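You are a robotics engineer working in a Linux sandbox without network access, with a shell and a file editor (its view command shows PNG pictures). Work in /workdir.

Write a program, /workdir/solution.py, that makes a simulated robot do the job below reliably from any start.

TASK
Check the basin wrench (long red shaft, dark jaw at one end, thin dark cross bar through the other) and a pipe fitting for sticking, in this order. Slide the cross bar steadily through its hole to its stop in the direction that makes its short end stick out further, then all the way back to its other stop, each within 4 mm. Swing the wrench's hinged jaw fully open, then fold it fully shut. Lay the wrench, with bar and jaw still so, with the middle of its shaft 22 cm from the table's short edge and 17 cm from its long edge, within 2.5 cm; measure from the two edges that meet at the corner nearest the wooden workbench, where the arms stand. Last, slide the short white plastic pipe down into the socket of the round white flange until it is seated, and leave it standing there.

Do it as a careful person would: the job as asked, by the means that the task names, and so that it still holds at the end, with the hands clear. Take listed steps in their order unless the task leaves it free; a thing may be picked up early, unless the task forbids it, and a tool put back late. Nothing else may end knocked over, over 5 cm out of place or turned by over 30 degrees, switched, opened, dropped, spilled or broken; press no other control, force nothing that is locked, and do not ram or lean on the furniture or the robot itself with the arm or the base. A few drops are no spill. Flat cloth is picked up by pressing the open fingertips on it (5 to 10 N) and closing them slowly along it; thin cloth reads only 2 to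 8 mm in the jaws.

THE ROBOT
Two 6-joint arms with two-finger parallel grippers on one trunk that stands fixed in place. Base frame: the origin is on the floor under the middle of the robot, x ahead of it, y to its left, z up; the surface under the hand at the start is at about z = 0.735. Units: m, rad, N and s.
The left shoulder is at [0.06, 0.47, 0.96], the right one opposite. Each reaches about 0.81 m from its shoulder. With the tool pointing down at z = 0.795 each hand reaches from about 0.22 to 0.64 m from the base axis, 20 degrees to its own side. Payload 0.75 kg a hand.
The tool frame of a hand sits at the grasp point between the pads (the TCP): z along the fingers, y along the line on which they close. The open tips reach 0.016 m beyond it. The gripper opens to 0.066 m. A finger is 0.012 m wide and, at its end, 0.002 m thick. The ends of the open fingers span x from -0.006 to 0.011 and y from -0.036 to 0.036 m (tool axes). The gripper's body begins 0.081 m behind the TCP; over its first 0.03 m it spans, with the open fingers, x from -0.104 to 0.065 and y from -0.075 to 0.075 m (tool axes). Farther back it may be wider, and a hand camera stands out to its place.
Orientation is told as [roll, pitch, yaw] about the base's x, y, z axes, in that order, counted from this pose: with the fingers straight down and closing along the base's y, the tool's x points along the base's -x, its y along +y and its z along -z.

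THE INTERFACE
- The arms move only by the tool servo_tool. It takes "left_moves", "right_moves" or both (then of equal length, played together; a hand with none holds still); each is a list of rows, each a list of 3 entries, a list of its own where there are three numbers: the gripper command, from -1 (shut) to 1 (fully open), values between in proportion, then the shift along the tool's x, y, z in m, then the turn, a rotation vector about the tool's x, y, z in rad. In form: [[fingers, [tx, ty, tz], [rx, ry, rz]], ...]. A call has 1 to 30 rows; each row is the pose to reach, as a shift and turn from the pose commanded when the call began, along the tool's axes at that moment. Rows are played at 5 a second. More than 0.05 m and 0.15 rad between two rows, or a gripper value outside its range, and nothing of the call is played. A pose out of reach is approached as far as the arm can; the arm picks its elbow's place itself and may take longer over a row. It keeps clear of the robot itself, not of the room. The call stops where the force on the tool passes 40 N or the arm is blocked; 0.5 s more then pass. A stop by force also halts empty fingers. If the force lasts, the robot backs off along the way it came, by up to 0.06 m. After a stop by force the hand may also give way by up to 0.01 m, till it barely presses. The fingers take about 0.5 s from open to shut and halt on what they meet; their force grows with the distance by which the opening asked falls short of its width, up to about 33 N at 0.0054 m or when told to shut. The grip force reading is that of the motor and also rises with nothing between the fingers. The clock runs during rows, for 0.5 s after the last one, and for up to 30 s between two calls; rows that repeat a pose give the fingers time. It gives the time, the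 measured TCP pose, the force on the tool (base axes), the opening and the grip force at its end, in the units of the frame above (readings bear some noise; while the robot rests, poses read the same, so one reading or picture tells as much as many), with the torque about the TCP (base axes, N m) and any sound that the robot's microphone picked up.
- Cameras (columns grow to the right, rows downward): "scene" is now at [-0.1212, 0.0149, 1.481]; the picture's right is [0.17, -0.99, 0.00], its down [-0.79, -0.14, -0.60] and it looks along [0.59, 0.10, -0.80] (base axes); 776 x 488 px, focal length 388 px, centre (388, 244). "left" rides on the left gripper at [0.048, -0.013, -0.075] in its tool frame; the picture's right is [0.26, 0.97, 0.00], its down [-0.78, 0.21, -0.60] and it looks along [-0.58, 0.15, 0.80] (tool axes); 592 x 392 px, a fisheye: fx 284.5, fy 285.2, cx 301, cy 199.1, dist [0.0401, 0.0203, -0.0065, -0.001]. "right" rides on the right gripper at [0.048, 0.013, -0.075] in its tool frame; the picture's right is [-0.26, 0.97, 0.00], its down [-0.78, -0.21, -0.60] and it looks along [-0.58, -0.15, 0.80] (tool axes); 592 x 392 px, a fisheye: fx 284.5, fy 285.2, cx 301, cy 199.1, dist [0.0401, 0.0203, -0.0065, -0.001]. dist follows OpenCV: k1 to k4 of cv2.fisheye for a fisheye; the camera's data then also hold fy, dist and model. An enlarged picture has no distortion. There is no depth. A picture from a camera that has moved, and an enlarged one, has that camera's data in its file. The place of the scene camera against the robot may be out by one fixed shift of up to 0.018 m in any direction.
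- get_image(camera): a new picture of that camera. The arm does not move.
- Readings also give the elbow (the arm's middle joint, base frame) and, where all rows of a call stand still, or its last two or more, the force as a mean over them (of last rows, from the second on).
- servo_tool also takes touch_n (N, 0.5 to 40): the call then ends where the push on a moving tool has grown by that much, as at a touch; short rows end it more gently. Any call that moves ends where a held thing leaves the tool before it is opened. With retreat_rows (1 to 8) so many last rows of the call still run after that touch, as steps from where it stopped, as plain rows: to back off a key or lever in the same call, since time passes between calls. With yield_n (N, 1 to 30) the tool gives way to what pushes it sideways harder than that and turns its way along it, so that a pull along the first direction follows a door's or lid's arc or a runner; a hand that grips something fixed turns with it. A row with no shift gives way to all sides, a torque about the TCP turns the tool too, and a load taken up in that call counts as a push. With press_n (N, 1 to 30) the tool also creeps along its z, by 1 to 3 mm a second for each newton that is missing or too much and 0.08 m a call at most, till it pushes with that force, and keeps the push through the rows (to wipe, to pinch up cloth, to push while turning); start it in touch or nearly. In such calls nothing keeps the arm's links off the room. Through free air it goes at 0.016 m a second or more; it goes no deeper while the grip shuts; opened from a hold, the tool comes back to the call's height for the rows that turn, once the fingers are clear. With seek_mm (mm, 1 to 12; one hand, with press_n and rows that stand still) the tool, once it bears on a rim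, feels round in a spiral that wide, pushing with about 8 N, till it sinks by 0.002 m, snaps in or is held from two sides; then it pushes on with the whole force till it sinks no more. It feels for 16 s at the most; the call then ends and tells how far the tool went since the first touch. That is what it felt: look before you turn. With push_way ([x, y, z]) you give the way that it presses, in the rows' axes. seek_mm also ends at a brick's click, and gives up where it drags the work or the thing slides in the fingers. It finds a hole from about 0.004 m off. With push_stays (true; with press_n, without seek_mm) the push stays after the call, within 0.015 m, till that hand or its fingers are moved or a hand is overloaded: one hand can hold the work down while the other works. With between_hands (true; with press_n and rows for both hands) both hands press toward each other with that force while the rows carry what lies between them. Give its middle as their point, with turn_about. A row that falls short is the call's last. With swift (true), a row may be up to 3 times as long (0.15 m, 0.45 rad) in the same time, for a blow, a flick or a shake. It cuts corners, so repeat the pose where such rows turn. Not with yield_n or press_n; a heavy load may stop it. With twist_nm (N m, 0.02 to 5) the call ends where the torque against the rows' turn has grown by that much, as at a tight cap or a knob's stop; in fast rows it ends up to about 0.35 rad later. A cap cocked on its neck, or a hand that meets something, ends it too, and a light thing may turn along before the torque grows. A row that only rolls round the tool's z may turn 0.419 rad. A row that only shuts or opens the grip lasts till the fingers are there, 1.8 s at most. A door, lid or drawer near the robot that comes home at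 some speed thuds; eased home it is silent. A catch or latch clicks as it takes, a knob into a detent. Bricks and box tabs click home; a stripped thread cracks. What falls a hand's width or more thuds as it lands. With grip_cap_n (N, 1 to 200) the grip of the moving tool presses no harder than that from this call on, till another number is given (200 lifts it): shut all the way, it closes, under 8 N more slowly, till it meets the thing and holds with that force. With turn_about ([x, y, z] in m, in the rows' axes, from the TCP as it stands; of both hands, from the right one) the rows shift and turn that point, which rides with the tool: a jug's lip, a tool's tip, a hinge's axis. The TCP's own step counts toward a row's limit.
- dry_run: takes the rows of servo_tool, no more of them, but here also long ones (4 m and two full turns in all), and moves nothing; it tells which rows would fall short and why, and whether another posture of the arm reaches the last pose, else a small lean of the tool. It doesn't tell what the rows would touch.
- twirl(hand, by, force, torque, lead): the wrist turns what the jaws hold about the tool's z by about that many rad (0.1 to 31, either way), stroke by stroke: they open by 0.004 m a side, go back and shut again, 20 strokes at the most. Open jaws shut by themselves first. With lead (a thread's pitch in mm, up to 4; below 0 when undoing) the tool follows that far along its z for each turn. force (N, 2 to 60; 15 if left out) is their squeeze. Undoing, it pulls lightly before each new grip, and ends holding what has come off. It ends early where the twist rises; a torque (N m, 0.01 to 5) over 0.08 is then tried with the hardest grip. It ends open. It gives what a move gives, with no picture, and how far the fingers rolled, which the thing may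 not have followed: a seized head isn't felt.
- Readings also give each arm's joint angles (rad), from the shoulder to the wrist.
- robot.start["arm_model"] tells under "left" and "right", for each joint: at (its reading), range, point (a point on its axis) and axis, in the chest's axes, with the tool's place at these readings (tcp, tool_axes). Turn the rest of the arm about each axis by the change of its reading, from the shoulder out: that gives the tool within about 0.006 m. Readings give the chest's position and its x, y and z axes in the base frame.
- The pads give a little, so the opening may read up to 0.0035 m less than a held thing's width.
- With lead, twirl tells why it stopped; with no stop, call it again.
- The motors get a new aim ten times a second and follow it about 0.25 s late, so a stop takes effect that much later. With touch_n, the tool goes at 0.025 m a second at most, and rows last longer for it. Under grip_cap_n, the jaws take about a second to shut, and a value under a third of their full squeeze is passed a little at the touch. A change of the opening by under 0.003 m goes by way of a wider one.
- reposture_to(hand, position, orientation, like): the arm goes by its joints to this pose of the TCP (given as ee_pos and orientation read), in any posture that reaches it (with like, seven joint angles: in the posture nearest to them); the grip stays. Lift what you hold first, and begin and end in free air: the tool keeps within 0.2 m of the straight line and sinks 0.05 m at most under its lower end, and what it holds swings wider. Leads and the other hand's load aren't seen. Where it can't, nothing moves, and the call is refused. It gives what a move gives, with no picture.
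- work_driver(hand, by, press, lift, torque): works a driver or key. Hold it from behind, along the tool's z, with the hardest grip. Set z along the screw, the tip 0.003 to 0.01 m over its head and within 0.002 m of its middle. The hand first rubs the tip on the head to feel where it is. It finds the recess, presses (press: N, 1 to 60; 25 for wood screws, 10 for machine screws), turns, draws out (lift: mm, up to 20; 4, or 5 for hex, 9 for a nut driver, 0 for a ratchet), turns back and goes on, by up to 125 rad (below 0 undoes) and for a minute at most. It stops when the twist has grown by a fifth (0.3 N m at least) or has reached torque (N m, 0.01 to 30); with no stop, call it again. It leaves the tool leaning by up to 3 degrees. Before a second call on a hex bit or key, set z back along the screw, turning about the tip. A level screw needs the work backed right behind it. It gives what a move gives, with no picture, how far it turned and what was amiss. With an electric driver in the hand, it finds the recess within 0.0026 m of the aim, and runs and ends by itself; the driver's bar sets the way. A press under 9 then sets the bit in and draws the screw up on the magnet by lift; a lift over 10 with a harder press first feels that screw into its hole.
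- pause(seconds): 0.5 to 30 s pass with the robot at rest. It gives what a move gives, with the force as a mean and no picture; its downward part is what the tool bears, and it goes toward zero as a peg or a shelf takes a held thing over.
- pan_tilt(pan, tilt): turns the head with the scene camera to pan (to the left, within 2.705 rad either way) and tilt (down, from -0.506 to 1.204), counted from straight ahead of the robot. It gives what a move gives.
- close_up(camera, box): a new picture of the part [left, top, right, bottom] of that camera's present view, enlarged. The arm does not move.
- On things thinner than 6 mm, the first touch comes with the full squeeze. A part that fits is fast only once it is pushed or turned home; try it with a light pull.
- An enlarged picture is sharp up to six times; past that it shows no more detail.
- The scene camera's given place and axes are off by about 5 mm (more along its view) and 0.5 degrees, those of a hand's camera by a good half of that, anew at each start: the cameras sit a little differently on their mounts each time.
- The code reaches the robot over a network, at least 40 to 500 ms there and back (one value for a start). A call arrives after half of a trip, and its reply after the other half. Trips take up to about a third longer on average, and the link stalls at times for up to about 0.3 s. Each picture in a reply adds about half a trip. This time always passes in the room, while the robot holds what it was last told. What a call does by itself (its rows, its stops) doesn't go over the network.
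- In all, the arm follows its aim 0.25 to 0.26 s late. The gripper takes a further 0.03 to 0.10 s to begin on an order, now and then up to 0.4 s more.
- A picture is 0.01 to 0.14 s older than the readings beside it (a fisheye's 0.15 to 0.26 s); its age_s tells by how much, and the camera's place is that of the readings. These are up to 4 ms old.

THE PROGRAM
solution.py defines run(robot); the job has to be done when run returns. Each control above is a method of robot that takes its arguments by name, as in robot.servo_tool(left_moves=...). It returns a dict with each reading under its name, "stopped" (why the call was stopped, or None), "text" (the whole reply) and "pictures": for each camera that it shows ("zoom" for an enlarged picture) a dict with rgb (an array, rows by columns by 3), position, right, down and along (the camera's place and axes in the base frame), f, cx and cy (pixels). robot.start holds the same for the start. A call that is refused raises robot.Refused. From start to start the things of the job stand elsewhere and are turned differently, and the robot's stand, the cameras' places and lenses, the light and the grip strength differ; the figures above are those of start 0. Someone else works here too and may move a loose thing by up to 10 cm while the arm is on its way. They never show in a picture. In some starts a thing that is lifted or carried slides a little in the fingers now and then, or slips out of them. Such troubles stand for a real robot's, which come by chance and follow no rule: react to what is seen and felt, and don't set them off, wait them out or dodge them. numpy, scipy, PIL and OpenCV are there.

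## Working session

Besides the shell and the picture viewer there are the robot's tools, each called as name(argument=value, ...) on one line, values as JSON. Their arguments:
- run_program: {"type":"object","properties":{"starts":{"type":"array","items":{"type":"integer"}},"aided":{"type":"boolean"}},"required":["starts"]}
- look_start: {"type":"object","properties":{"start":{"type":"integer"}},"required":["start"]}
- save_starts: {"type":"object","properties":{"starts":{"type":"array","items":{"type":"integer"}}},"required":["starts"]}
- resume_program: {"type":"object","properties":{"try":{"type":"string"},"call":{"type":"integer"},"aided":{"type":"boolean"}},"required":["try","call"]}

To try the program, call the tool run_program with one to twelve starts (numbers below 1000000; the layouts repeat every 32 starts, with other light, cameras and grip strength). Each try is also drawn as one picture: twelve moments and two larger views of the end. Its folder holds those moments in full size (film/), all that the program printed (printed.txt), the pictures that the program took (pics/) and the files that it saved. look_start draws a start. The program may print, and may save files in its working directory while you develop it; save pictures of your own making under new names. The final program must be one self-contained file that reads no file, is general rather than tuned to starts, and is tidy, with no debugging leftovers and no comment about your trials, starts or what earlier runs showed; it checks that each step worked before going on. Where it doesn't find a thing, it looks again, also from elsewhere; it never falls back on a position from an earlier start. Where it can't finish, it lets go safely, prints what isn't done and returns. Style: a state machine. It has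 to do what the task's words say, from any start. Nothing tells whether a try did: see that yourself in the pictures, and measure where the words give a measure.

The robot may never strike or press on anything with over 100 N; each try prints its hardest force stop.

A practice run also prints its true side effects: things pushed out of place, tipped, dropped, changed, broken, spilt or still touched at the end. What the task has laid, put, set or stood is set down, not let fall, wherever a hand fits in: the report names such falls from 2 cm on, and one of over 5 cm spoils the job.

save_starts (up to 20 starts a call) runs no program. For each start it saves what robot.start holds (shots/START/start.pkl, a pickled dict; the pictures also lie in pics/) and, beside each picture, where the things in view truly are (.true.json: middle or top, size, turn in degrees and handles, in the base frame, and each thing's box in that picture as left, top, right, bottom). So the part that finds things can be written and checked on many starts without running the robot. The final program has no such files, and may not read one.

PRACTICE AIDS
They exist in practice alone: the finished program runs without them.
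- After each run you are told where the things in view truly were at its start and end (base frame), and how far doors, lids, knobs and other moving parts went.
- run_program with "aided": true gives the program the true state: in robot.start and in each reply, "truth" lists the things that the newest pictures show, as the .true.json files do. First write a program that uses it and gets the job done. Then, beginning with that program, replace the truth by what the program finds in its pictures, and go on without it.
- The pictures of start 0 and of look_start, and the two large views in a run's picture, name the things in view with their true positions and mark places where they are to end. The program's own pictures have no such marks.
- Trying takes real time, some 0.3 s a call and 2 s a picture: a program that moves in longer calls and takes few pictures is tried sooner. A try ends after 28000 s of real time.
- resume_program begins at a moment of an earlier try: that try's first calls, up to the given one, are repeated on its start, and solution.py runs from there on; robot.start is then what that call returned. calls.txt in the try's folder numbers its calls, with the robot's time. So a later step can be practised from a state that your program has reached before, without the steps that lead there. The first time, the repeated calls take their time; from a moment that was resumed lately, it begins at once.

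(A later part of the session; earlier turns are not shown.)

```bash
cd /workdir && cat src/c_arm.py src/f_plan.py
```

```text
# ---------------------------------------------------------------- the arms

JOINTS = [0, 1, 3, 4, 5, 6]
OPEN = 0.066
TIP = 0.016
FINGERTIPS = np.array([[0.004, -OPEN / 2, TIP], [0.004, OPEN / 2, TIP]])
WEDGE = np.array([(0.0086, 0, TIP), (-0.0012, 0, TIP), (0.0086, 0.0014, TIP), (0.0133, 0.002, -0.008),
                  (0.0133, 0.0124, -0.008), (-0.0093, 0.002, -0.008), (-0.0093, 0.0124, -0.008)])
KNUCKLE = np.array([(x, y, -0.04) for x in (-0.019, 0.019) for y in (0.004, 0.03)])
FINGERS = [[((WEDGE + Y * OPEN / 2) * [1, side, 1], DARK, 0.0005) for side in (-1, 1)]]
HAND_BODY = np.array([(x, y, z) for x in (-0.104, -0.02, 0.065) for y in (-0.075, 0, 0.075) for z in (-0.081, -0.125)]
                     + [(x, y, -0.23) for x in (-0.05, 0.05) for y in (-0.05, 0.05)])
STAND_FRONT, STAND_TOP = 0.15, 0.835
SHOULDER_STRENGTH = 17.2
TRUST = np.array([0.6, 0.6, 0.6, 0.3, 0.3, 0.3])


class Chain:
    """The kinematics of one arm."""

    def __init__(self, model, chest):
        self.at = np.array(model['at'])[JOINTS]
        self.range = np.array(model['range'])[JOINTS]
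        self.points = apply(chest, np.array(model['point'])[JOINTS])
        self.axes = unit(np.array(model['axis'])[JOINTS]) @ chest[:3, :3].T
        self.tool = chest @ frame(nearest_rotation(np.array(model['tool_axes']).T), model['tcp'])
        T, J, points = self.forward(np.zeros(6))
        self.home = T, points, J[3:].T

    def forward(self, q):
        """The tool's pose, the Jacobian and the joints' places."""
        T = np.eye(4)
        points, axes = np.empty((2, 6, 3))
        for j, (a, p, d) in enumerate(zip(self.axes, self.points, q - self.at)):
            points[j], axes[j] = T[:3, :3] @ p + T[:3, 3], T[:3, :3] @ a
            R = turn(a * d)
            T = T @ frame(R, p - R @ p)
        T = T @ self.tool
        return T, np.vstack([np.cross(axes, T[:3, 3] - points).T, axes.T]), points

    def pose(self, q):
        return self.forward(q)[0]

    def posture(self, T):
        """The joint angles that reach T with the elbow up and the wrist bent forward, or None."""
        home, points, axes = self.home
        shoulder, out = points[1], np.cross(axes[1], Z)
        upper, fore = points[2] - shoulder, points[4] - points[2]
        wrist = apply(T @ inv(home), points[4]) - shoulder
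        a, b, c = norm(upper), norm(fore), norm(wrist)
        if not abs(a - b) < c < a + b:
            return None
        lean = np.arctan2(norm(wrist[:2]), wrist[2])
        q1 = np.arctan2(np.cross(out, wrist) @ axes[0], out @ wrist)
        q2 = lean - np.arccos((a * a + c * c - b * b) / (2 * a * c)) - np.arctan2(upper @ out, upper[2])
        q3 = lean + np.arccos((b * b + c * c - a * a) / (2 * b * c)) - np.arctan2(fore @ out, fore[2]) - q2
        basis = np.array([axes[3], axes[4], np.cross(axes[3], axes[4])])
        M = basis @ (turn(axes[0] * q1) @ turn(axes[1] * (q2 + q3))).T @ T[:3, :3] @ home[:3, :3].T @ basis.T
        q4, q5 = np.arctan2(M[1, 0], -M[2, 0]), np.arctan2(np.hypot(M[1, 0], M[2, 0]), M[0, 0])
        q6 = np.arctan2(M[0, 1], M[0, 2]) * np.sign(axes[3] @ axes[5])
        return np.array([q1, q2, q3, q4, q5, q6])

    def margin(self, q):
        return np.minimum(q - self.range[:, 0], self.range[:, 1] - q).min()


class Arm:
    """One arm. Poses are true ones: the joints' zero errors are taken out, and their friction is aimed past."""

    def __init__(self, robot, side):
        self.robot, self.side = robot, side
        start = robot.start
        chest = frame(nearest_rotation(np.array(start['chest axes']).T), start['chest position'])
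        self.chain = Chain(start['arm_model'][side], chest)
        self.shoulder = self.chain.points[1]
        self.base, self.zero = np.eye(4), np.zeros(6)
        self.fingers, self.weight, self.strength = 1.0, 0.0, SHOULDER_STRENGTH
        self.read(start)
        self.mount = self.told_mount = inv(self.chain.pose(self.q)) @ View(start['pictures'][side]).told
        self.blind = None
        self.aim = self.q + self.lags(self.q).mean(0)

    def read(self, reply):
        side = self.side
        R = Rotation.from_euler('xyz', reply[side + '_orientation']).as_matrix() @ DOWN
        self.q = self.joints_at(frame(R, reply[side + '_ee_pos']), np.array(reply[side + '_joint angles'])[JOINTS])
        self.width = reply[side + '_grip_width']
        self.stopped = reply.get('stopped')

    def joints_at(self, T, near):
        A, J, _ = self.chain.forward(near)
        weight = np.array([5.0, 5, 5, 1, 1, 1])
        J = J * weight[:, None]
        return near + np.linalg.solve(J.T @ J + 0.003 * np.eye(6), J.T @ (gap(A, T) * weight))

    @property
    def pose(self):
        return self.base @ self.chain.pose(self.q + self.zero)

    def azimuth(self, point):
        return np.arctan2(point[1] - self.shoulder[1], point[0] - self.shoulder[0])

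    def lags(self, q):
        """How far the aim must lie from each joint to move it down, and to move it up its range."""
        T, J, points = self.chain.forward(q)
        reach = 0.5 * (norm((points[4] - points[1])[:2]) + norm((T[:3, 3] - points[1])[:2]))
        return np.array([[-0.003, -0.013 - 0.06 * reach, -0.0115, -0.0015, -0.003, -0.0015],
                         [0.003, 0.002, 0.001, 0.0015, 0.003, 0.0015]]) + np.outer([0.008, 0.003], J[2] * self.weight)

    def play(self, aims, fingers=None):
        """Sends joint aims as rows."""
        fingers = self.fingers if fingers is None else float(fingers)
        for k in range(0, len(aims), 30):
            back = inv(self.chain.pose(self.aim))
            steps = [back @ self.chain.pose(a) for a in aims[k:k + 30]]
            rows = [[fingers, D[:3, 3].tolist(), rotvec(D[:3, :3]).tolist()] for D in steps]
            self.read(self.robot.servo_tool(**{self.side + '_moves': rows}))
            self.fingers, self.aim = fingers, aims[k + len(rows) - 1]
            if self.stopped:
                self.aim = self.q.copy()
                raise Trouble('the %s arm was stopped: %s' % (self.side, self.stopped))

    def run_joints(self, path, free=True):
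        """Runs through true joint angles. In free air, where the arm ends tells where its aim lies."""
        aim, aims = self.aim, []
        held, way = self.q.copy(), np.zeros(6)
        for q in np.array(path) - self.zero:
            low, high = self.lags(q)
            moves = np.abs(q - held) > 0.001
            way = np.where(moves, np.sign(q - held), way)
            held = np.where(moves, q, held)
            target = np.where(moves, q + np.where(way > 0, high, low), aim)
            g = gap(self.chain.pose(aim), self.chain.pose(target))
            n = int(max(1, np.ceil(norm(g[:3]) / 0.045), np.ceil(norm(g[3:]) / 0.135)))
            aims += list(np.linspace(aim, target, n + 1)[1:])
            aim = target
        before = self.q, self.aim  # dev
        self.play(aims + [aim])
        keep('move', [], side=self.side, q0=before[0], aim0=before[1], aims=np.array(aims), path=np.array(path) - self.zero, q=self.q, way=way, free=free, width=self.width)  # dev
        if free:
            low, high = self.lags(self.q)
            self.aim = self.aim + (way != 0) * TRUST * (self.q + np.where(way > 0, high, low) - self.aim)

    def relax(self):
        """Stops pushing on or holding up whatever the hand is at."""
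        self.weight = 0.0
        self.play(list(np.linspace(self.aim, self.q + self.lags(self.q).mean(0), 3)[1:]))

    def room(self, T):
        """How far the hand's body keeps from the robot's stand and the arm's own foot."""
        points = apply(T, HAND_BODY)
        stand = np.maximum(points[:, 0] - STAND_FRONT, points[:, 2] - STAND_TOP)
        return min(stand.min(), norm((points - self.shoulder)[:, :2]).min() - 0.13)

    def strain(self, q):
        """Grows as a posture nears a joint's end, a straight elbow or wrist, or the stand; infinite where it is no good."""
        slack = np.array([(self.chain.margin(q - self.zero) - 0.03) / 0.25, (q[2] - 0.8) / 0.55,
                          (q[4] - 0.2) / 0.35, (self.room(self.chain.pose(q)) - 0.012) / 0.03])
        return np.inf if slack.min() < 0 else (np.maximum(0, 1 - slack) ** 2).sum()

    def joint_path(self, poses):
        """True joint angles for poses in a row, or None if the arm cannot run through them."""
        path, back = [], inv(self.base)
        for T in poses:
            q = self.chain.posture(back @ T)
            if q is None or self.chain.margin(q - self.zero) < 0.005 or (path and np.abs(q - path[-1]).max() > 2.0):
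                return None
            path.append(q)
        return path

    def cost(self, poses):
        """How awkward it is to run through these poses; infinite if it cannot be done."""
        path = self.joint_path(poses)
        return np.inf if path is None else max(map(self.strain, path))

    def moment(self, q, weight):
        """The torque that the arm and its load put on the shoulder."""
        T, _, points = self.chain.forward(q)
        return norm((np.array([points[2], points[4], T[:3, 3]]) - points[1])[:, :2]) @ [12, 18, 4.5 + weight]

    def can_carry(self, poses, weight):
        """Whether the shoulder is strong enough to rise wherever these poses ask it to."""
        path = self.joint_path(poses)
        return path is not None and all(b[1] >= a[1] or self.moment(a, weight) < self.strength for a, b in zip(path, path[1:]))

    def travel(self, T, height=0.06, load=np.zeros((0, 3))):
        """Goes to T by turning the joints evenly. On the way the shoulder lifts the hand and its load
        (points in the tool's frame) to a height above the table."""
        def clearance(q):
            pose = self.chain.pose(q)
            return np.array([apply(pose, np.vstack([FINGERTIPS, HAND_BODY, load]))[:, 2].min() - TABLE, self.room(pose)])

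        goal = self.joint_path([T])
        if goal is None:
            raise Trouble('a pose is out of the %s arm\'s reach' % self.side)
        start, end = self.q + self.zero, goal[0]
        distance = max(norm(gap(self.pose, T)[:3]) / 0.033, norm(end - start) / 0.13)
        n = int(distance * (1.5 if len(load) else 1)) + 3
        ease = (1 - np.cos(np.linspace(0, np.pi, n + 1)[1:])) / 4 + np.linspace(0, 0.5, n + 1)[1:]
        path = start + np.outer(ease, end - start)
        first, last = clearance(start), clearance(end)
        for i, q in enumerate(path[:-1], 1):
            least = np.min([[height, 0.05], first + 0.025 * i, last + 0.025 * (n - i)], 0)
            while (clearance(q) < least).any() and q[1] > -0.8:
                q[1] -= 0.005
        self.run_joints(path)

    def follow(self, poses, free=True):
        path = self.joint_path([self.pose] + poses)
        if path is None:
            raise Trouble('a pose is out of the %s arm\'s reach' % self.side)
        self.run_joints(path[1:], free)

    def go(self, T, step=0.015, within=None, free=True):
        """Goes straight to T; with a tolerance, corrects till it is there."""
        self.follow(between(self.pose, T, step, step * 4 + 0.02), free)
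        for _ in range(4):
            g = gap(self.pose, T)
            if within is None or max(norm(g[:3]), 0.08 * norm(g[3:])) < within:
                break
            self.follow([T])

    def grip(self, opening):
        """Sets the fingers; 0 shuts them hard."""
        self.play([self.aim] * 4, np.clip(2 * opening / OPEN - 1, -1, 1))

    def look(self, box=(60, 0, 540, 330)):
        view = View(self.robot.close_up(camera=self.side, box=list(box))['pictures']['zoom'])
        view.joints = self.joints_at(view.told @ inv(self.told_mount), self.q)
        self.place(view)
        view.blind = self.blind if self.fingers > 0.9 else self.finger_mask(view)
        return view

    def place(self, view):
        view.pose = self.base @ self.chain.pose(view.joints + self.zero) @ self.mount

    def finger_mask(self, view):
        mask = np.zeros(view.rgb.shape[:2], np.uint8)
        for side in (-1, 1):
            corners = apply(view.pose @ inv(self.mount), (np.vstack([WEDGE, KNUCKLE]) + Y * self.width / 2) * [1, side, 1])
            cv2.fillConvexPoly(mask, cv2.convexHull(view.project(corners).astype(np.int32)), 1)
        dark = view.rgb.mean(2) < 0.35 * view.white.mean()
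        return cv2.dilate(cv2.dilate(mask, np.ones((13, 13))) * dark, np.ones((7, 7))) > 0

    def viewpoint(self, target, distance, yaw=0.0, pitch=0.0, roll=0.0):
        """A good pose to look at a target from, near the one asked for, or None. The yaw counts from straight out."""
        options = []
        for lean, short in itertools.product((0, -0.15, 0.15, -0.3, -0.45), (0, 0.05, 0.1)):
            out = turn(Z * self.azimuth(target))
            R = out @ turn(Y * lean) @ turn(Z * yaw) @ turn(Y * pitch) @ turn(X * roll) @ DOWN
            sight = self.mount[:3, 3] + self.mount[:3, :3] @ unit([0, -0.35, 1]) * distance
            T = frame(R, target - out @ X * short - R @ sight)
            if apply(T, np.vstack([FINGERTIPS, HAND_BODY]))[:, 2].min() > TABLE + 0.085:
                options.append((self.cost([T]) + 0.5 * abs(lean) + 3 * short, T))
        cost, T = min(options, key=first_of, default=(np.inf, None))
        return T if np.isfinite(cost) else None

    def calibrate(self, views):
        """Finds the joints' zero errors and the camera's seat from points that the views share. Tells whether it could."""
        grey = np.array([cv2.cvtColor(v.rgb, cv2.COLOR_RGB2GRAY) for v in views])
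        dark = cv2.morphologyEx((grey.max(0) < 75).astype(np.uint8), cv2.MORPH_OPEN, np.ones((3, 3)))
        patches = cv2.connectedComponents(cv2.dilate(dark, np.ones((13, 13))))[1]
        self.blind = np.isin(patches, patches[-1]) & (patches > 0)
        sift, equalise = cv2.SIFT_create(1500, contrastThreshold=0.008), cv2.createCLAHE(3, (6, 6))
        found = [sift.detectAndCompute(equalise.apply(g), (~self.blind).astype(np.uint8)) for g in grey]
        pairs = []
        for i, j in itertools.combinations(range(len(views)), 2):
            a, b = shared_points(found[i], found[j], views[i])
            pairs += [(i, j, *u, *v) for u, v in zip(views[i].local_ray(a), views[j].local_ray(b))]
        if len(pairs) < 200:
            return False
        pairs = np.array(pairs)
        first, second = pairs[:, :2].T.astype(int)
        tips = self.seen_fingertips(views)
        spread = np.array([0.001, 0.003, 0.01, 0.1, 0.1, 0.2, 0.004, 0.004, 0.004, 0.005, 0.005, 0.005])

        def misses(x):
            mount = nudged(self.told_mount, x[6:])
            T = np.array([self.chain.pose(v.joints + x[:6]) @ mount for v in views])
            a = np.einsum('nij,nj->ni', T[first, :3, :3], pairs[:, 2:5])
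            b = np.einsum('nij,nj->ni', T[second, :3, :3], pairs[:, 5:8])
            stride = T[second, :3, 3] - T[first, :3, 3]
            na, nb = np.cross(stride, a), np.cross(stride, b)
            pixels = (na * b).sum(1) / np.hypot(norm(na), norm(nb)) * views[0].f
            pixels = np.sign(pixels) * softness * np.sqrt(np.log1p((pixels / softness) ** 2))
            seat = [] if tips is None else (apply(mount, tips) - FINGERTIPS).ravel() / 0.0003
            return np.r_[pixels, seat, 2 * x / spread]

        x = np.zeros(12)
        for softness in (20, 4, 1):
            fit = least_squares(misses, x, x_scale=spread)
            x = fit.x
        log('calibrated', self.side, len(views), len(pairs), tips is not None, np.degrees(x[:6]).round(2), (x[6:9] * 1000).round(1), np.degrees(x[9:]).round(2), np.median(np.abs(fit.fun)).round(2))  # dev
        if tips is None or np.median(np.abs(fit.fun)) > 0.5:
            return False
        self.base, self.zero, self.mount = np.eye(4), x[:6], nudged(self.told_mount, x[6:])
        for view in views:
            view.blind = self.blind
            self.place(view)
        return True

    def seen_fingertips(self, views):
        """The open fingertips in the camera's frame, from each pixel's brightest moment; None if they are unclear."""
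        view = copy.copy(views[0])
        view.rgb = np.max([v.rgb for v in views], 0)
        view.pose, view.features = self.told_mount, None
        view.blind = np.min([norm(view.pixels() - uv) for uv in view.project(FINGERTIPS)], 0) > view.f / 6

        def poses(x):
            return [frame(turn(Z * x[3]), x[:3])]

        fit = Fit([view], FINGERS, poses, np.zeros(4), [0.005, 0.005, 0.005, 0.007], (0.012, 0.006, 0.003, 0.001))
        return view.local(apply(poses(fit.x)[0], FINGERTIPS)) if fit.support() > 0.7 else None


def shared_points(first, second, view):
    """The pixels of two pictures that show the same points."""
    none = np.zeros((2, 0, 2))
    if min(len(first[0]), len(second[0])) < 15:
        return none
    good = [a for a, b in cv2.BFMatcher().knnMatch(first[1], second[1], k=2) if a.distance < 0.75 * b.distance]
    if len(good) < 15:
        return none
    a = np.array([first[0][m.queryIdx].pt for m in good])
    b = np.array([second[0][m.trainIdx].pt for m in good])
    K = np.array([[view.f, 0, view.centre[0]], [0, view.f, view.centre[1]], [0, 0, 1]])
    ok = cv2.findEssentialMat(a, b, K, cv2.RANSAC, 0.999, 0.8)[1]
    if ok is None or ok.sum() < 12:
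        return none
    keep = np.flatnonzero(ok)[::max(1, int(ok.sum()) // 80)]
    return a[keep], b[keep]


# ---------------------------------------------------------------- choosing grips and places

HOVER, LOW_LIFT, HIGH_LIFT = 0.055, 0.018, 0.046
TIP_FLOOR = TABLE + 0.0025
HAND_DISCS = np.array([(x, y, -0.081) for x in np.linspace(-0.094, 0.055, 5) for y in np.linspace(-0.065, 0.065, 5)])

Grip = collections.namedtuple('Grip', 'point closing opening width floor leans rolls')
Plan = collections.namedtuple('Plan', 'cost arm thing part grip hold')
NO_PLAN = Plan(np.inf, *[None] * 5)

BAR_GRIPS = [Grip((-0.1206, -0.023, -0.001), 0.1, 0.030, 0.0089, TIP_FLOOR, (0, -0.15, 0.15), (0, -0.12, 0.12))]
JAW_GRIPS = [Grip((-0.001, -0.028, 0), 0, 0.044, 0.026, TIP_FLOOR + 0.001, (0, -0.2, 0.2, -0.4, 0.4), (0, -0.15, 0.15))]
SHAFT_GRIPS = [Grip((x, 0, 0), np.pi / 2, 0.030, 0.016, TIP_FLOOR - 0.0005, (0, -0.25, 0.25, -0.45, 0.45), (0,))
               for x in (0, -0.008, 0.008)]
BOSS_GRIPS = [Grip((0, 0, 0.022), closing, 0.05, 0.031, TABLE + 0.011, (0, -0.3, 0.3, -0.55, 0.55), (0,))
              for closing in np.arange(0, 3.1, np.pi / 6)]
PIPE_GRIPS = [Grip((0, 0, 0), np.pi / 2, 0.042, 0.0195, TIP_FLOOR - 0.0005, (0, -0.25, 0.25, -0.5, 0.5), (0, -0.15, 0.15))]
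SEATING_GRIPS = [PIPE_GRIPS[0]._replace(point=(x, 0, 0), leans=(-0.4, -0.55, -0.7)) for x in (-0.018, 0.018)]
CARRYING_GRIPS = {Wrench: SHAFT_GRIPS, Flange: BOSS_GRIPS, Pipe: PIPE_GRIPS}


def pinch(point, closing, lean, roll, grip):
    """The tool's pose with the point between the fingers and their lowest corner at the grip's floor."""
    R = turn(Z * (closing - np.pi / 2)) @ turn(X * roll) @ turn(Y * lean) @ DOWN
    lowest = min(R[2] @ [x, y * grip.opening / 2, 0] for x in (-0.005, 0.005) for y in (-1, 1))
    depth = (point[2] + lowest - grip.floor) / -R[2, 2]
    return frame(R, point - R @ [0.004, 0, TIP - depth])


def pinches(part, grip):
    """The ways to take a grip of a part that lies at this pose, each with a cost for its slant."""
    point = apply(part, grip.point)
    for flip, lean, roll in itertools.product((0, np.pi), grip.leans, grip.rolls):
        yield 0.6 * abs(lean) + 2.5 * abs(roll), pinch(point, yaw_of(part) + grip.closing + flip, lean, roll, grip)


def hand_discs(T, opening):
    """The room that the open fingers and the hand's body take."""
    fingers = [(0.003, side * (opening / 2 + out), z, radius) for side in (-1, 1)
               for out, z, radius in ((0.001, TIP, 0.005), (0.003, TIP - 0.008, 0.007), (0.006, TIP - 0.02, 0.01))]
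    discs = np.vstack([fingers, np.c_[HAND_DISCS, np.full(len(HAND_DISCS), 0.012)]])
    return np.c_[apply(T, discs[:, :3]), discs[:, 3]]


def raised(T, height):
    return shifted(T, Z * height)


def bar_stroke(x, T, slide):
    return between(T, shifted(T, turn(Z * x[3]) @ Y * (x[4] - slide)), 0.0018)


def jaw_stroke(x, T, angle):
    pivot = apply(flat_frame(*x[:4]), JAW_PIVOT)
    return [swung(T, pivot, Z * a) for a in np.linspace(0, angle - x[5], int(abs(angle - x[5]) / 0.05) + 2)[1:]]


def upright(place, azimuth):
    """The pose of the pipe with its +x end down at a place."""
    R = turn(Z * azimuth)
    return frame(np.array([-Z, R @ Y, R @ X]).T, place + Z * PIPE_LENGTH / 2)


def past_socket(T):
    """The tool's pose, from the one T with the pipe seated, at which its camera sees the whole socket in front of the pipe."""
    return shifted(T, unit(T[:3, 2] * [1, 1, 0]) * 0.022 + Z * 0.045)


def cheapest(options, rough, *finer, most=250):
    """The option with the least sum of costs, and that sum. The finer costs are reckoned only while an option may still win."""
    best, least = None, np.inf
    for cost, option in sorted(((rough(option), option) for option in options), key=first_of)[:most]:
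        for more in finer:
            if cost < least - 0.05:
                cost += more(option)
            else:
                break
        else:
            if cost < least:
                best, least = option, cost
    return least, best


class Planner:
    """Weighs arms, grips and places. A cost under 1 is easy; over 2, something is in the way or hard to reach."""

    def __init__(self, bench, arms):
        self.bench, self.arms = bench, arms
        self.tried = []

    def grudge(self, arm, T):
        return sum(other is arm and norm(gap(T, F) * [10, 10, 10, 1, 1, 1]) < 0.2 for other, F in self.tried) * 0.6

    def plan(self, thing, x, body, grips, motion, more=None):
        """The best arm and grip for a motion, which gives the tool's poses that follow the pose of the grip.
        A further cost may be given as a function of the arm and that pose."""
        part = thing.poses(x)[body]

        def reach(option):
            arm, grip, _, T = option
            poses = motion(T)
            return arm.cost([raised(T, HOVER), T] + poses + [raised(poses[-1], HOVER)]) + self.grudge(arm, T)

        def room(option):
            _, grip, _, T = option
            return self.bench.crowding(np.vstack([hand_discs(P, grip.opening) for P in [T] + motion(T)]), thing)

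        def rest(option):
            return more(option[0], option[3]) if more else 0.0

        options = [(arm, grip, slant + 0.03 * k, T) for k, grip in enumerate(grips) for slant, T in pinches(part, grip) for arm in self.arms]
        cost, option = cheapest(options, lambda option: option[2], reach, room, rest)
        if option is None:
            return NO_PLAN
        arm, grip, _, T = option
        return Plan(cost, arm, thing, body, grip, inv(part) @ T)

    def sliding(self, x, slide):
        wrench = self.bench.wrench
        plan = self.plan(wrench, x, 1, BAR_GRIPS, lambda T: bar_stroke(x, T, slide)[-1:])
        swept = wrench.discs(np.r_[x[:4], slide, x[5]], top=False)[len(wrench.room[0]):-len(wrench.room[2])]
        return plan._replace(cost=plan.cost + 0.5 * self.bench.crowding(swept, wrench))

    def swinging(self, x, angle):
        return self.plan(self.bench.wrench, x, 2, JAW_GRIPS, lambda T: jaw_stroke(x, T, angle)[::-6][::-1])

    def lifting(self, x):
        wrench = self.bench.wrench
        return self.plan(wrench, x, 0, SHAFT_GRIPS[:1], lambda T: [T], lambda arm, T: 2.5 * (not arm.can_carry([T, raised(T, LOW_LIFT)], wrench.weight)))

    def passages(self, thing, target):
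        """The costs and heights for taking a thing past all that lies on its way to a place, the best first. At no height it is drawn."""
        way = np.vstack([thing.discs(x, top=False) for x in np.linspace(thing.x, target, 12)[1:]])
        return sorted((extra + self.bench.crowding(way + [0, 0, lift - 0.008, 0], thing), lift)
                      for lift, extra in ((LOW_LIFT, 0), (HIGH_LIFT, 0.6), (0, 1.0)))

    def passage(self, thing, target, passages, arm, T):
        """The best of these passages that an arm has the strength for, from a grip at T."""
        way = [T] + between(T, flat_frame(*target[:4]) @ inv(thing.pose) @ T, 0.05, 0.3)
        return next((cost, lift) for cost, lift in passages if not lift or arm.can_carry([T] + [raised(P, lift) for P in way], thing.weight))

    def carrying(self, thing, target):
        """The plan for carrying a thing; its cost leaves out that of the best passage."""
        move, passages = flat_frame(*target[:4]) @ inv(thing.pose), self.passages(thing, target)
        return self.plan(thing, thing.x, 0, CARRYING_GRIPS[type(thing)], lambda T: between(T, move @ T, 0.15, 0.8),
                         lambda arm, T: self.passage(thing, target, passages, arm, T)[0] - passages[0][0])

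    def seat(self, arm, hold):
        """The cost and the tool's pose for seating the pipe, with the tool at this pose in the pipe's frame."""
        bench = self.bench
        down = np.eye(4) if hold[0, 2] > 0 else flat_frame(0, 0, 0, np.pi)
        poses = [upright(bench.flange.x[:3] + Z * PLATE_TOP, a) @ down @ hold for a in np.arange(-np.pi, np.pi, 0.17)]
        return cheapest(poses, lambda T: abs(wrap(np.arctan2(T[1, 2], T[0, 2]) - arm.azimuth(T[:3, 3]))) * 0.2,
                        lambda T: 2 * nearness((apply(T, HAND_BODY)[:, 2].min() - TABLE - 0.008) / 4),
                        lambda T: arm.cost([past_socket(T), T, T @ frame(p=-Z * 0.04)]),
                        lambda T: bench.crowding(hand_discs(T, 0.03), bench.pipe), most=16)

    def seating_cost(self):
        """A function that gives the plan for seating the pipe from a place."""
        known = {}

        def seating(x):
            def afterwards(arm, T):
                hold = inv(flat_frame(*x[:4])) @ T
                key = arm.side, round(abs(hold[0, 2]), 2), round(hold[0, 3] * np.sign(hold[0, 2]), 2)
                if key not in known:
                    known[key] = self.seat(arm, hold)[0]
                return known[key]

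            return self.plan(self.bench.pipe, x, 0, SEATING_GRIPS, lambda T: [T], afterwards)

        return seating

    def places(self, thing, middle, radius, step, swing):
        s = np.arange(-(radius // step), radius // step + 1) * step
        turns = np.arange(-(swing // 0.2), swing // 0.2 + 1) * 0.2
        return [np.r_[middle[:2] + (dx, dy), thing.x[2], thing.x[3] + a, thing.x[4:]]
                for dx, dy, a in itertools.product(s, s, turns) if np.hypot(dx, dy) <= radius]

    def effort(self, thing, x):
        return 2 * norm((x - thing.x)[:2]) + 0.2 * abs(x[3] - thing.x[3])

    def free_place(self, thing, options, avoid, *finer, but=(), margin=0.006):
        """The cost and the best of these places to carry a thing to, clear of all else and of the discs to avoid."""
        bench = self.bench

        def rough(x):
            discs = thing.discs(x, top=False) + [0, 0, 0, margin]
            return self.effort(thing, x) + bench.exposure(discs) + bench.crowding(discs, thing, *but) + nearness(disc_gap(discs, avoid))

        return cheapest(options, rough, lambda x: self.passages(thing, x)[0][0], *finer, lambda x: self.carrying(thing, x).cost)

    def berth(self, flange_home):
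        """How the wrench is to lie at the goal. Being in the way counts against the pipe's and the flange's present places."""
        bench = self.bench
        wrench, pipe, flange = bench.wrench, bench.pipe, bench.flange

        def rough(x):
            discs = wrench.discs(x, top=False)
            in_way = disc_gap(discs, flange.discs())
            shift = max(0.0, 0.008 - disc_gap(discs, flange.discs(flange_home)))
            return (self.effort(wrench, x) + (norm(x[:2] - bench.goal[:2]) / 0.012) ** 2 + 0.1 * bench.exposure(discs)
                    + nearness(bench.clutter_gap(discs)) + min(1.0, nearness(disc_gap(discs, pipe.discs()) - 0.006))
                    + min(nearness(in_way - 0.002), 1 + (shift / 0.028) ** 4))

        def reach(x):
            move, passages = flat_frame(*x[:4]) @ inv(wrench.pose), self.passages(wrench, x)
            ways = [(slant, arm, T) for slant, T in pinches(wrench.pose, SHAFT_GRIPS[0]) for arm in self.arms]
            return cheapest(ways, first_of, lambda way: way[1].cost([way[2], move @ way[2]]),
                            lambda way: self.passage(wrench, x, passages, *way[1:])[0])[0]

        return cheapest(self.places(wrench, bench.goal, 0.0121, 0.004, 1.3), rough, reach)
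```

```bash
cd /workdir && cat src/a_geo.py src/b_fit.py src/z_dev.py
```

```text
import collections
import copy
import itertools
import time  # dev

import cv2
import numpy as np
from scipy.optimize import least_squares
from scipy.spatial.transform import Rotation

X, Y, Z = np.eye(3)
DOWN = np.diag([-1.0, 1.0, -1.0])
TABLE = 0.735


class Trouble(Exception):
    """A step did not go as it should."""


# ---------------------------------------------------------------- geometry

def first_of(row):
    return row[0]


def norm(v):
    return np.linalg.norm(v, axis=-1)


def unit(v):
    v = np.asarray(v, float)
    return v / (norm(v)[..., None] + 1e-12)


def turn(rotvec):
    return cv2.Rodrigues(np.array(rotvec, float))[0]


def rotvec(R):
    return Rotation.from_matrix(R).as_rotvec()


def nearest_rotation(M):
    u, _, vt = np.linalg.svd(M)
    return u @ vt


def frame(R=np.eye(3), p=(0, 0, 0)):
    T = np.eye(4)
    T[:3, :3], T[:3, 3] = R, p
    return T


def flat_frame(x, y, z, yaw):
    return frame(turn(Z * yaw), (x, y, z))


def yaw_of(T):
    return np.arctan2(T[1, 0], T[0, 0])


def wrap(angle):
    return (angle + np.pi) % (2 * np.pi) - np.pi


def apply(T, points):
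    return np.asarray(points, float) @ T[:3, :3].T + T[:3, 3]


def inv(T):
    return frame(T[:3, :3].T, -T[:3, :3].T @ T[:3, 3])


def shifted(T, d):
    return frame(T[:3, :3], T[:3, 3] + d)


def nudged(T, x):
    """T shifted by x[:3] and turned about its own origin by x[3:], both in the outer axes."""
    return frame(turn(x[3:6]) @ T[:3, :3], T[:3, 3] + x[:3])


def swung(T, point, rotation):
    """T turned about a point."""
    R = turn(rotation)
    return frame(R, point - R @ point) @ T


def gap(A, B):
    """The shift and turn that nudge A to B."""
    return np.r_[B[:3, 3] - A[:3, 3], rotvec(B[:3, :3] @ A[:3, :3].T)]


def between(A, B, step=0.01, angle=0.05):
    """Poses on the straight way from A to B, without A."""
    g = gap(A, B)
    n = int(max(1, np.ceil(norm(g[:3]) / step), np.ceil(norm(g[3:]) / angle)))
    return [nudged(A, g * i / n) for i in range(1, n + 1)]


def ring(centre, axis, radius, n=32):
    a = unit(axis)
    u = unit(np.cross(a, Z if abs(a[2]) < 0.9 else X))
    t = np.linspace(0, 2 * np.pi, n, endpoint=False)[:, None]
    return np.asarray(centre, float) + radius * (np.cos(t) * u + np.sin(t) * np.cross(a, u))


def rod(a, b, radius, n=32):
    d = np.subtract(b, a)
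    return np.vstack([ring(a, d, radius, n), ring(b, d, radius, n)])


def prism(outline, z0, z1):
    return np.array([(x, y, z) for x, y in outline for z in (z0, z1)], float)


def whiteness(rgb):
    """The colour of the lit table: that of a picture's bright parts."""
    colours = rgb[::4, ::4].reshape(-1, 3)
    return np.median(colours[colours.min(1) >= np.percentile(colours.min(1), 92)], 0)


class View:
    """An enlarged (undistorted) picture with its camera."""

    def __init__(self, data):
        self.rgb = data['rgb']
        self.white = whiteness(self.rgb)
        self.f = float(data['f'])
        self.centre = np.array([data['cx'], data['cy']], float)
        axes = np.array([data['right'], data['down'], data['along']], float).T
        self.told = frame(nearest_rotation(axes), data['position'])
        self.pose = self.told
        self.joints = None
        self.blind = None
        self.features = None

    @property
    def eye(self):
        return self.pose[:3, 3]

    def local(self, points):
        return (np.asarray(points, float) - self.eye) @ self.pose[:3, :3]

    def project(self, points):
        q = self.local(points)
        return q[..., :2] / np.maximum(q[..., 2:], 0.01) * self.f + self.centre

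    def local_ray(self, uv):
        m = (np.asarray(uv, float) - self.centre) / self.f
        return unit(np.concatenate([m, np.ones(m.shape[:-1] + (1,))], -1))

    def hit(self, uv, z):
        d = self.local_ray(uv) @ self.pose[:3, :3].T
        return self.eye + d * ((z - self.eye[2]) / d[..., 2])[..., None]

    def shows(self, points):
        uv, size = self.project(points), np.array(self.rgb.shape[1::-1])
        ok = (self.local(points)[..., 2] > 0.03) & ((uv > 3) & (uv < size - 4)).all(-1)
        if self.blind is not None:
            i = np.clip(np.round(uv), 0, size - 1).astype(int)
            ok &= ~self.blind[i[..., 1], i[..., 0]]
        return ok

    def pixels(self):
        return np.dstack(np.meshgrid(*map(np.arange, self.rgb.shape[1::-1])))

    def from_above(self, middle, n, cell, z):
        """The picture laid on the plane z, n cells each way from the middle (rows run along y), and which cells it shows."""
        s = np.arange(-n, n + 1) * cell
        x, y = np.meshgrid(middle[0] + s, middle[1] + s)
        points = np.dstack([x, y, np.full(x.shape, z)])
        uv = np.clip(self.project(points), -9999, 9999).astype(np.float32)
        smooth = cv2.GaussianBlur(self.rgb, (0, 0), max(0.3, 0.3 * cell * self.f / norm(points[n, n] - self.eye)))
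        return cv2.remap(smooth, uv[..., 0], uv[..., 1], cv2.INTER_LINEAR, borderMode=cv2.BORDER_REPLICATE), self.shows(points)


# ---------------------------------------------------------------- fitting models to pictures

RED, DARK, PALE, BRIGHT = range(4)


def edge_features(rgb):
    """Redness, darkness, faint and plain brightness, each in units of a clear edge's slope."""
    L = np.log(cv2.GaussianBlur(rgb.astype(np.float32), (0, 0), 1.0) + 6)
    light = L.mean(2)
    return np.dstack([(L[..., 0] - L[..., 1]) / 0.06, -light / 0.025, light / 0.006, light / 0.05])


def depth_in(hull, points):
    """How far 2D points lie inside a convex polygon (negative outside)."""
    e = unit(np.roll(hull, -1, 0) - hull)
    d = points[:, None] - hull
    return (e[:, 0] * d[..., 1] - e[:, 1] * d[..., 0]).min(1)


def along_polygon(corners, step):
    sides = np.roll(corners, -1, 0) - corners
    ends = np.r_[0, np.cumsum(norm(sides))]
    s = np.arange(step / 2, ends[-1], step)
    i = np.searchsorted(ends, s, 'right') - 1
    tangents = unit(sides[i])
    return corners[i] + tangents * (s - ends[i])[:, None], tangents


def outline(view, bodies, poses):
    """Edge points as rows of body, point, tangent (in the body's frame) and kind.

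    A body is a list of convex parts: corners, kind, spacing of edge points and, for a mere rim, the way it faces.
    Solid parts hide each other; a rim is hidden by later bodies alone."""
    hulls = []
    for b, (parts, T) in enumerate(zip(bodies, poses)):
        for corners, kind, step, *facing in parts:
            world = apply(T, corners)
            if facing and unit(view.eye - world[0]) @ T[:3, :3] @ facing[0] < 0.15:
                continue
            uv = view.project(world)
            i = cv2.convexHull(uv.astype(np.float32), returnPoints=False).ravel()
            if len(i) > 2:
                hulls.append((b, corners[i], uv[i], kind, step, not facing))
    rows = [np.zeros((0, 8))]
    for n, (b, corners, _, kind, step, solid) in enumerate(hulls):
        points, tangents = along_polygon(corners, step)
        uv = view.project(apply(poses[b], points))
        ok = np.ones(len(uv), bool)
        for m, other in enumerate(hulls):
            if m != n and other[5] and (solid or other[0] > b):
                ok &= depth_in(other[2], uv) < -0.05
        rows.append(np.c_[np.full(len(uv), b), points, tangents, np.full(len(uv), kind)][ok])
    return np.vstack(rows)


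def placed(samples, poses, ahead=0.0):
    world = np.empty((len(samples), 3))
    for b, T in enumerate(poses):
        mine = samples[:, 0] == b
        world[mine] = apply(T, samples[mine, 1:4] + ahead * samples[mine, 4:7])
    return world


def find_edges(view, samples, poses, reach):
    """For each edge point: pixel, normal, pixels per metre, and the offsets and strengths of nearby edges."""
    world = placed(samples, poses)
    uv = view.project(world)
    tangent = view.project(placed(samples, poses, 0.001)) - uv
    normal = unit(np.c_[tangent[:, 1], -tangent[:, 0]])
    scale = view.f / view.local(world)[:, 2]
    span = int(np.clip(reach * np.median(scale), 4, 90))
    steps = np.arange(-span - 5, span + 6)
    kind = samples[:, 7].astype(int)
    if view.features is None:
        view.features = edge_features(view.rgb)
    profile = 0
    for k in np.linspace(-1, 1, 7):
        mid = uv + tangent * k * np.where(kind == RED, 4.0, 0.8)[:, None]
        q = (mid[:, None] + steps[:, None] * normal[:, None]).astype(np.float32)
        strip = cv2.remap(view.features, q[..., 0], q[..., 1], cv2.INTER_LINEAR, borderMode=cv2.BORDER_REPLICATE)
        profile = profile + strip[np.arange(len(uv)), :, kind] / 7
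    slope = (profile[:, :-2] - profile[:, 2:]) / 2
    sharp = slope - cv2.filter2D(slope, -1, np.array([[0.5, 0, 0, 0, 0, 0, 0, 0, 0.5]]), borderType=cv2.BORDER_REPLICATE)
    slope = np.where((kind == PALE)[:, None], np.clip(sharp * np.sign(slope), 0, 2 * np.abs(slope)), slope)[:, 3:-3]
    a, b, c = slope[:, :-2], slope[:, 1:-1], slope[:, 2:]
    peak = (b > a) & (b >= c) & (b > 0.3)
    strength = np.where(peak, b * b / (1 + b * b), 0)
    offset = steps[5:-5] + np.where(peak, 0.5 * (a - c) / np.minimum(a - 2 * b + c, -1e-6), 0)
    best = np.argsort(-strength, 1)[:, :6]
    return uv, normal, scale, np.take_along_axis(offset, best, 1), np.take_along_axis(strength, best, 1)


class Fit:
    """Moves a model till its outline lies on the pictures' edges.

    poses_of(x) gives the bodies' poses; spread tells how far each part of x may be from the guess."""

    def __init__(self, views, bodies, poses_of, guess, spread, reaches=(0.008, 0.004, 0.002)):
        guess, spread = np.array(guess, float), np.array(spread, float)
        free = np.flatnonzero(spread > 0)
        prior = np.diag(spread[free] ** -2.0)
        self.x, self.doubt = guess.copy(), spread.copy()
        self.samples, self.hit = np.zeros((0, 8)), np.zeros(0)
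        for reach in reaches:
            poses = poses_of(self.x)
            moved = [poses_of(self.x + 1e-5 * (np.arange(len(guess)) == j)) for j in free]
            rows = []
            for v, view in enumerate(views):
                samples = outline(view, bodies, poses)
                samples = samples[view.shows(placed(samples, poses))]
                if len(samples):
                    uv, normal, scale, offset, strength = find_edges(view, samples, poses, reach)
                    J = np.stack([((view.project(placed(samples, m)) - uv) * normal).sum(1) / 1e-5 for m in moved], 1)
                    rows.append((J, offset, strength, scale, samples, np.c_[np.full(len(uv), v), uv, normal]))
            if not rows:
                return
            J, offset, strength, scale, self.samples, self.marks = (np.concatenate(c) for c in zip(*rows))
            dx = np.zeros(len(free))
            for s in np.geomspace(reach / 2, max(reach / 10, 0.0002), 14):
                sigma = np.maximum(s * scale, 0.8)
                w = strength * np.exp(-0.5 * ((offset - (J @ dx)[:, None]) / sigma[:, None]) ** 2)
                w *= (0.3 / sigma ** 2 / (w.sum(1) + 0.15))[:, None]
                A = prior + J.T @ (J * w.sum(1)[:, None])
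                dx = np.linalg.solve(A, J.T @ (w * offset).sum(1) + prior @ (guess - self.x)[free])
            self.x[free] += dx
            self.doubt[free] = np.sqrt(np.diag(np.linalg.inv(A)))
            near = np.abs(offset - (J @ dx)[:, None]) < np.maximum(0.0007 * scale, 1.5)[:, None]
            self.hit = (strength * near).max(1)

    def support(self, body=None, least=12):
        """The share of a body's outline that lies on edges; 0 if too little of it is in view."""
        hit = self.hit if body is None else self.hit[self.samples[:, 0] == body]
        return hit.sum() / max(len(hit), least) if len(hit) >= least / 2 else 0.0


import pickle
np.set_printoptions(suppress=True, linewidth=200)
def log(*a): print(*a)
def truth(reply, name):
    for t in reply.get('truth', []):
        if t['name'] == name: return t
class Spy:
    def __init__(s, robot): s.r = robot; s.start = robot.start; s.Refused = robot.Refused; s.n = 0; s.last = robot.start; s.f = open('trace.txt', 'w')
    def __getattr__(s, name):
        def call(**kw):
            r = getattr(s.r, name)(**kw); s.n += 1; s.last = r; report(s)
            side = 'left' if 'left_moves' in kw or kw.get('hand') == 'left' else 'right'
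            opts = {k: (np.degrees(v).round().astype(int).tolist() if k == 'like' else v) for k, v in kw.items() if not k.endswith('_moves') and k not in ('position', 'orientation')}
            extra = [l for l in r['text'].split('\n') if not l.startswith(('t:', 'left_', 'right_', 'chest', 'head', 'left joints', 'right joints'))]
            s.f.write(f"{s.n} {name} {opts} t={r.get('t')} " + (f"{side} p={r[side+'_ee_pos']} o={r[side+'_orientation']} F={r[side+'_force']} T={r[side+'_ft_torque']} w={r[side+'_grip_width']} g={r[side+'_grasp_force']} " if 'left_ee_pos' in r else '') + ' | '.join(extra)[:400] + '\n'); s.f.flush()
            return r
        return call
def state(reply):
    w, b, j = (truth(reply, n) for n in ('basin wrench', 'wrench cross bar', 'wrench jaw'))
    return f"W {w and (w['centre'], w['yaw'], w['tilt'])} bar {b and b['now']} jaw {j and j['now']}"

SEEN = {}
KEPT = []
def report(robot):
    for t in robot.last.get('truth', []): SEEN[t['name']] = t
    if not SEEN: return ''
    now = {t['name'] for t in robot.last.get('truth', [])}
    def g(n, f): return (f(SEEN[n]) + ('' if n in now else '?')) if n in SEEN else '-'
    pose = lambda t: '%d,%d,%d y%d t%d' % (*[round(c * 1000) for c in t['centre']], t['yaw'], t['tilt'])
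    return ' | '.join(['W ' + g('basin wrench', pose), g('wrench cross bar', lambda t: str(t['now'])), g('wrench jaw', lambda t: str(t['now'])),
                       'P ' + g('white pipe stub', pose), 'F ' + g('socket flange', pose)])
def meta(view):
    d = {k: v for k, v in view.__dict__.items() if k not in ('rgb', 'features', 'blind')}
    d['blind'] = None if view.blind is None else np.packbits(view.blind)
    d['sum'] = int(view.rgb.astype(np.int64).sum())
    return d
def keep(kind, views, **kw):
    KEPT.append({'kind': kind, 'views': [meta(v) for v in views], 'truth': copy.deepcopy(SEEN), **copy.deepcopy(kw)})
def save_kept():
    pickle.dump(KEPT, open('log.pkl', 'wb'))
import os
class Pk(pickle.Pickler):
    def persistent_id(s, o):
        if isinstance(o, Spy): return 'robot'
        if isinstance(o, type) and globals().get(o.__name__) is o and o.__module__ == Job.__module__: return 'c:' + o.__name__
class Unpk(pickle.Unpickler):
    def persistent_load(s, p): return s.robot if p == 'robot' else globals()[p[2:]]
def checkpoint(job, name, **kw):
    if 'truth' not in job.robot.start or name in ('set_up', 'calibrate', 'recover'): return
    job.bench.whole.features = None
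    with open('ck_%03d_%s.pkl' % (job.robot.n, name), 'wb') as f:
        Pk(f).dump({'job': job, 'name': name, 'n': job.robot.n, 'start': job.robot.start, 'seen': SEEN, **kw})
def restore(robot, path):
    u = Unpk(open(path, 'rb')); u.robot = robot; D = u.load()
    robot.n, robot.start = D['n'], D['start']; SEEN.update(D['seen'])
    return D
```

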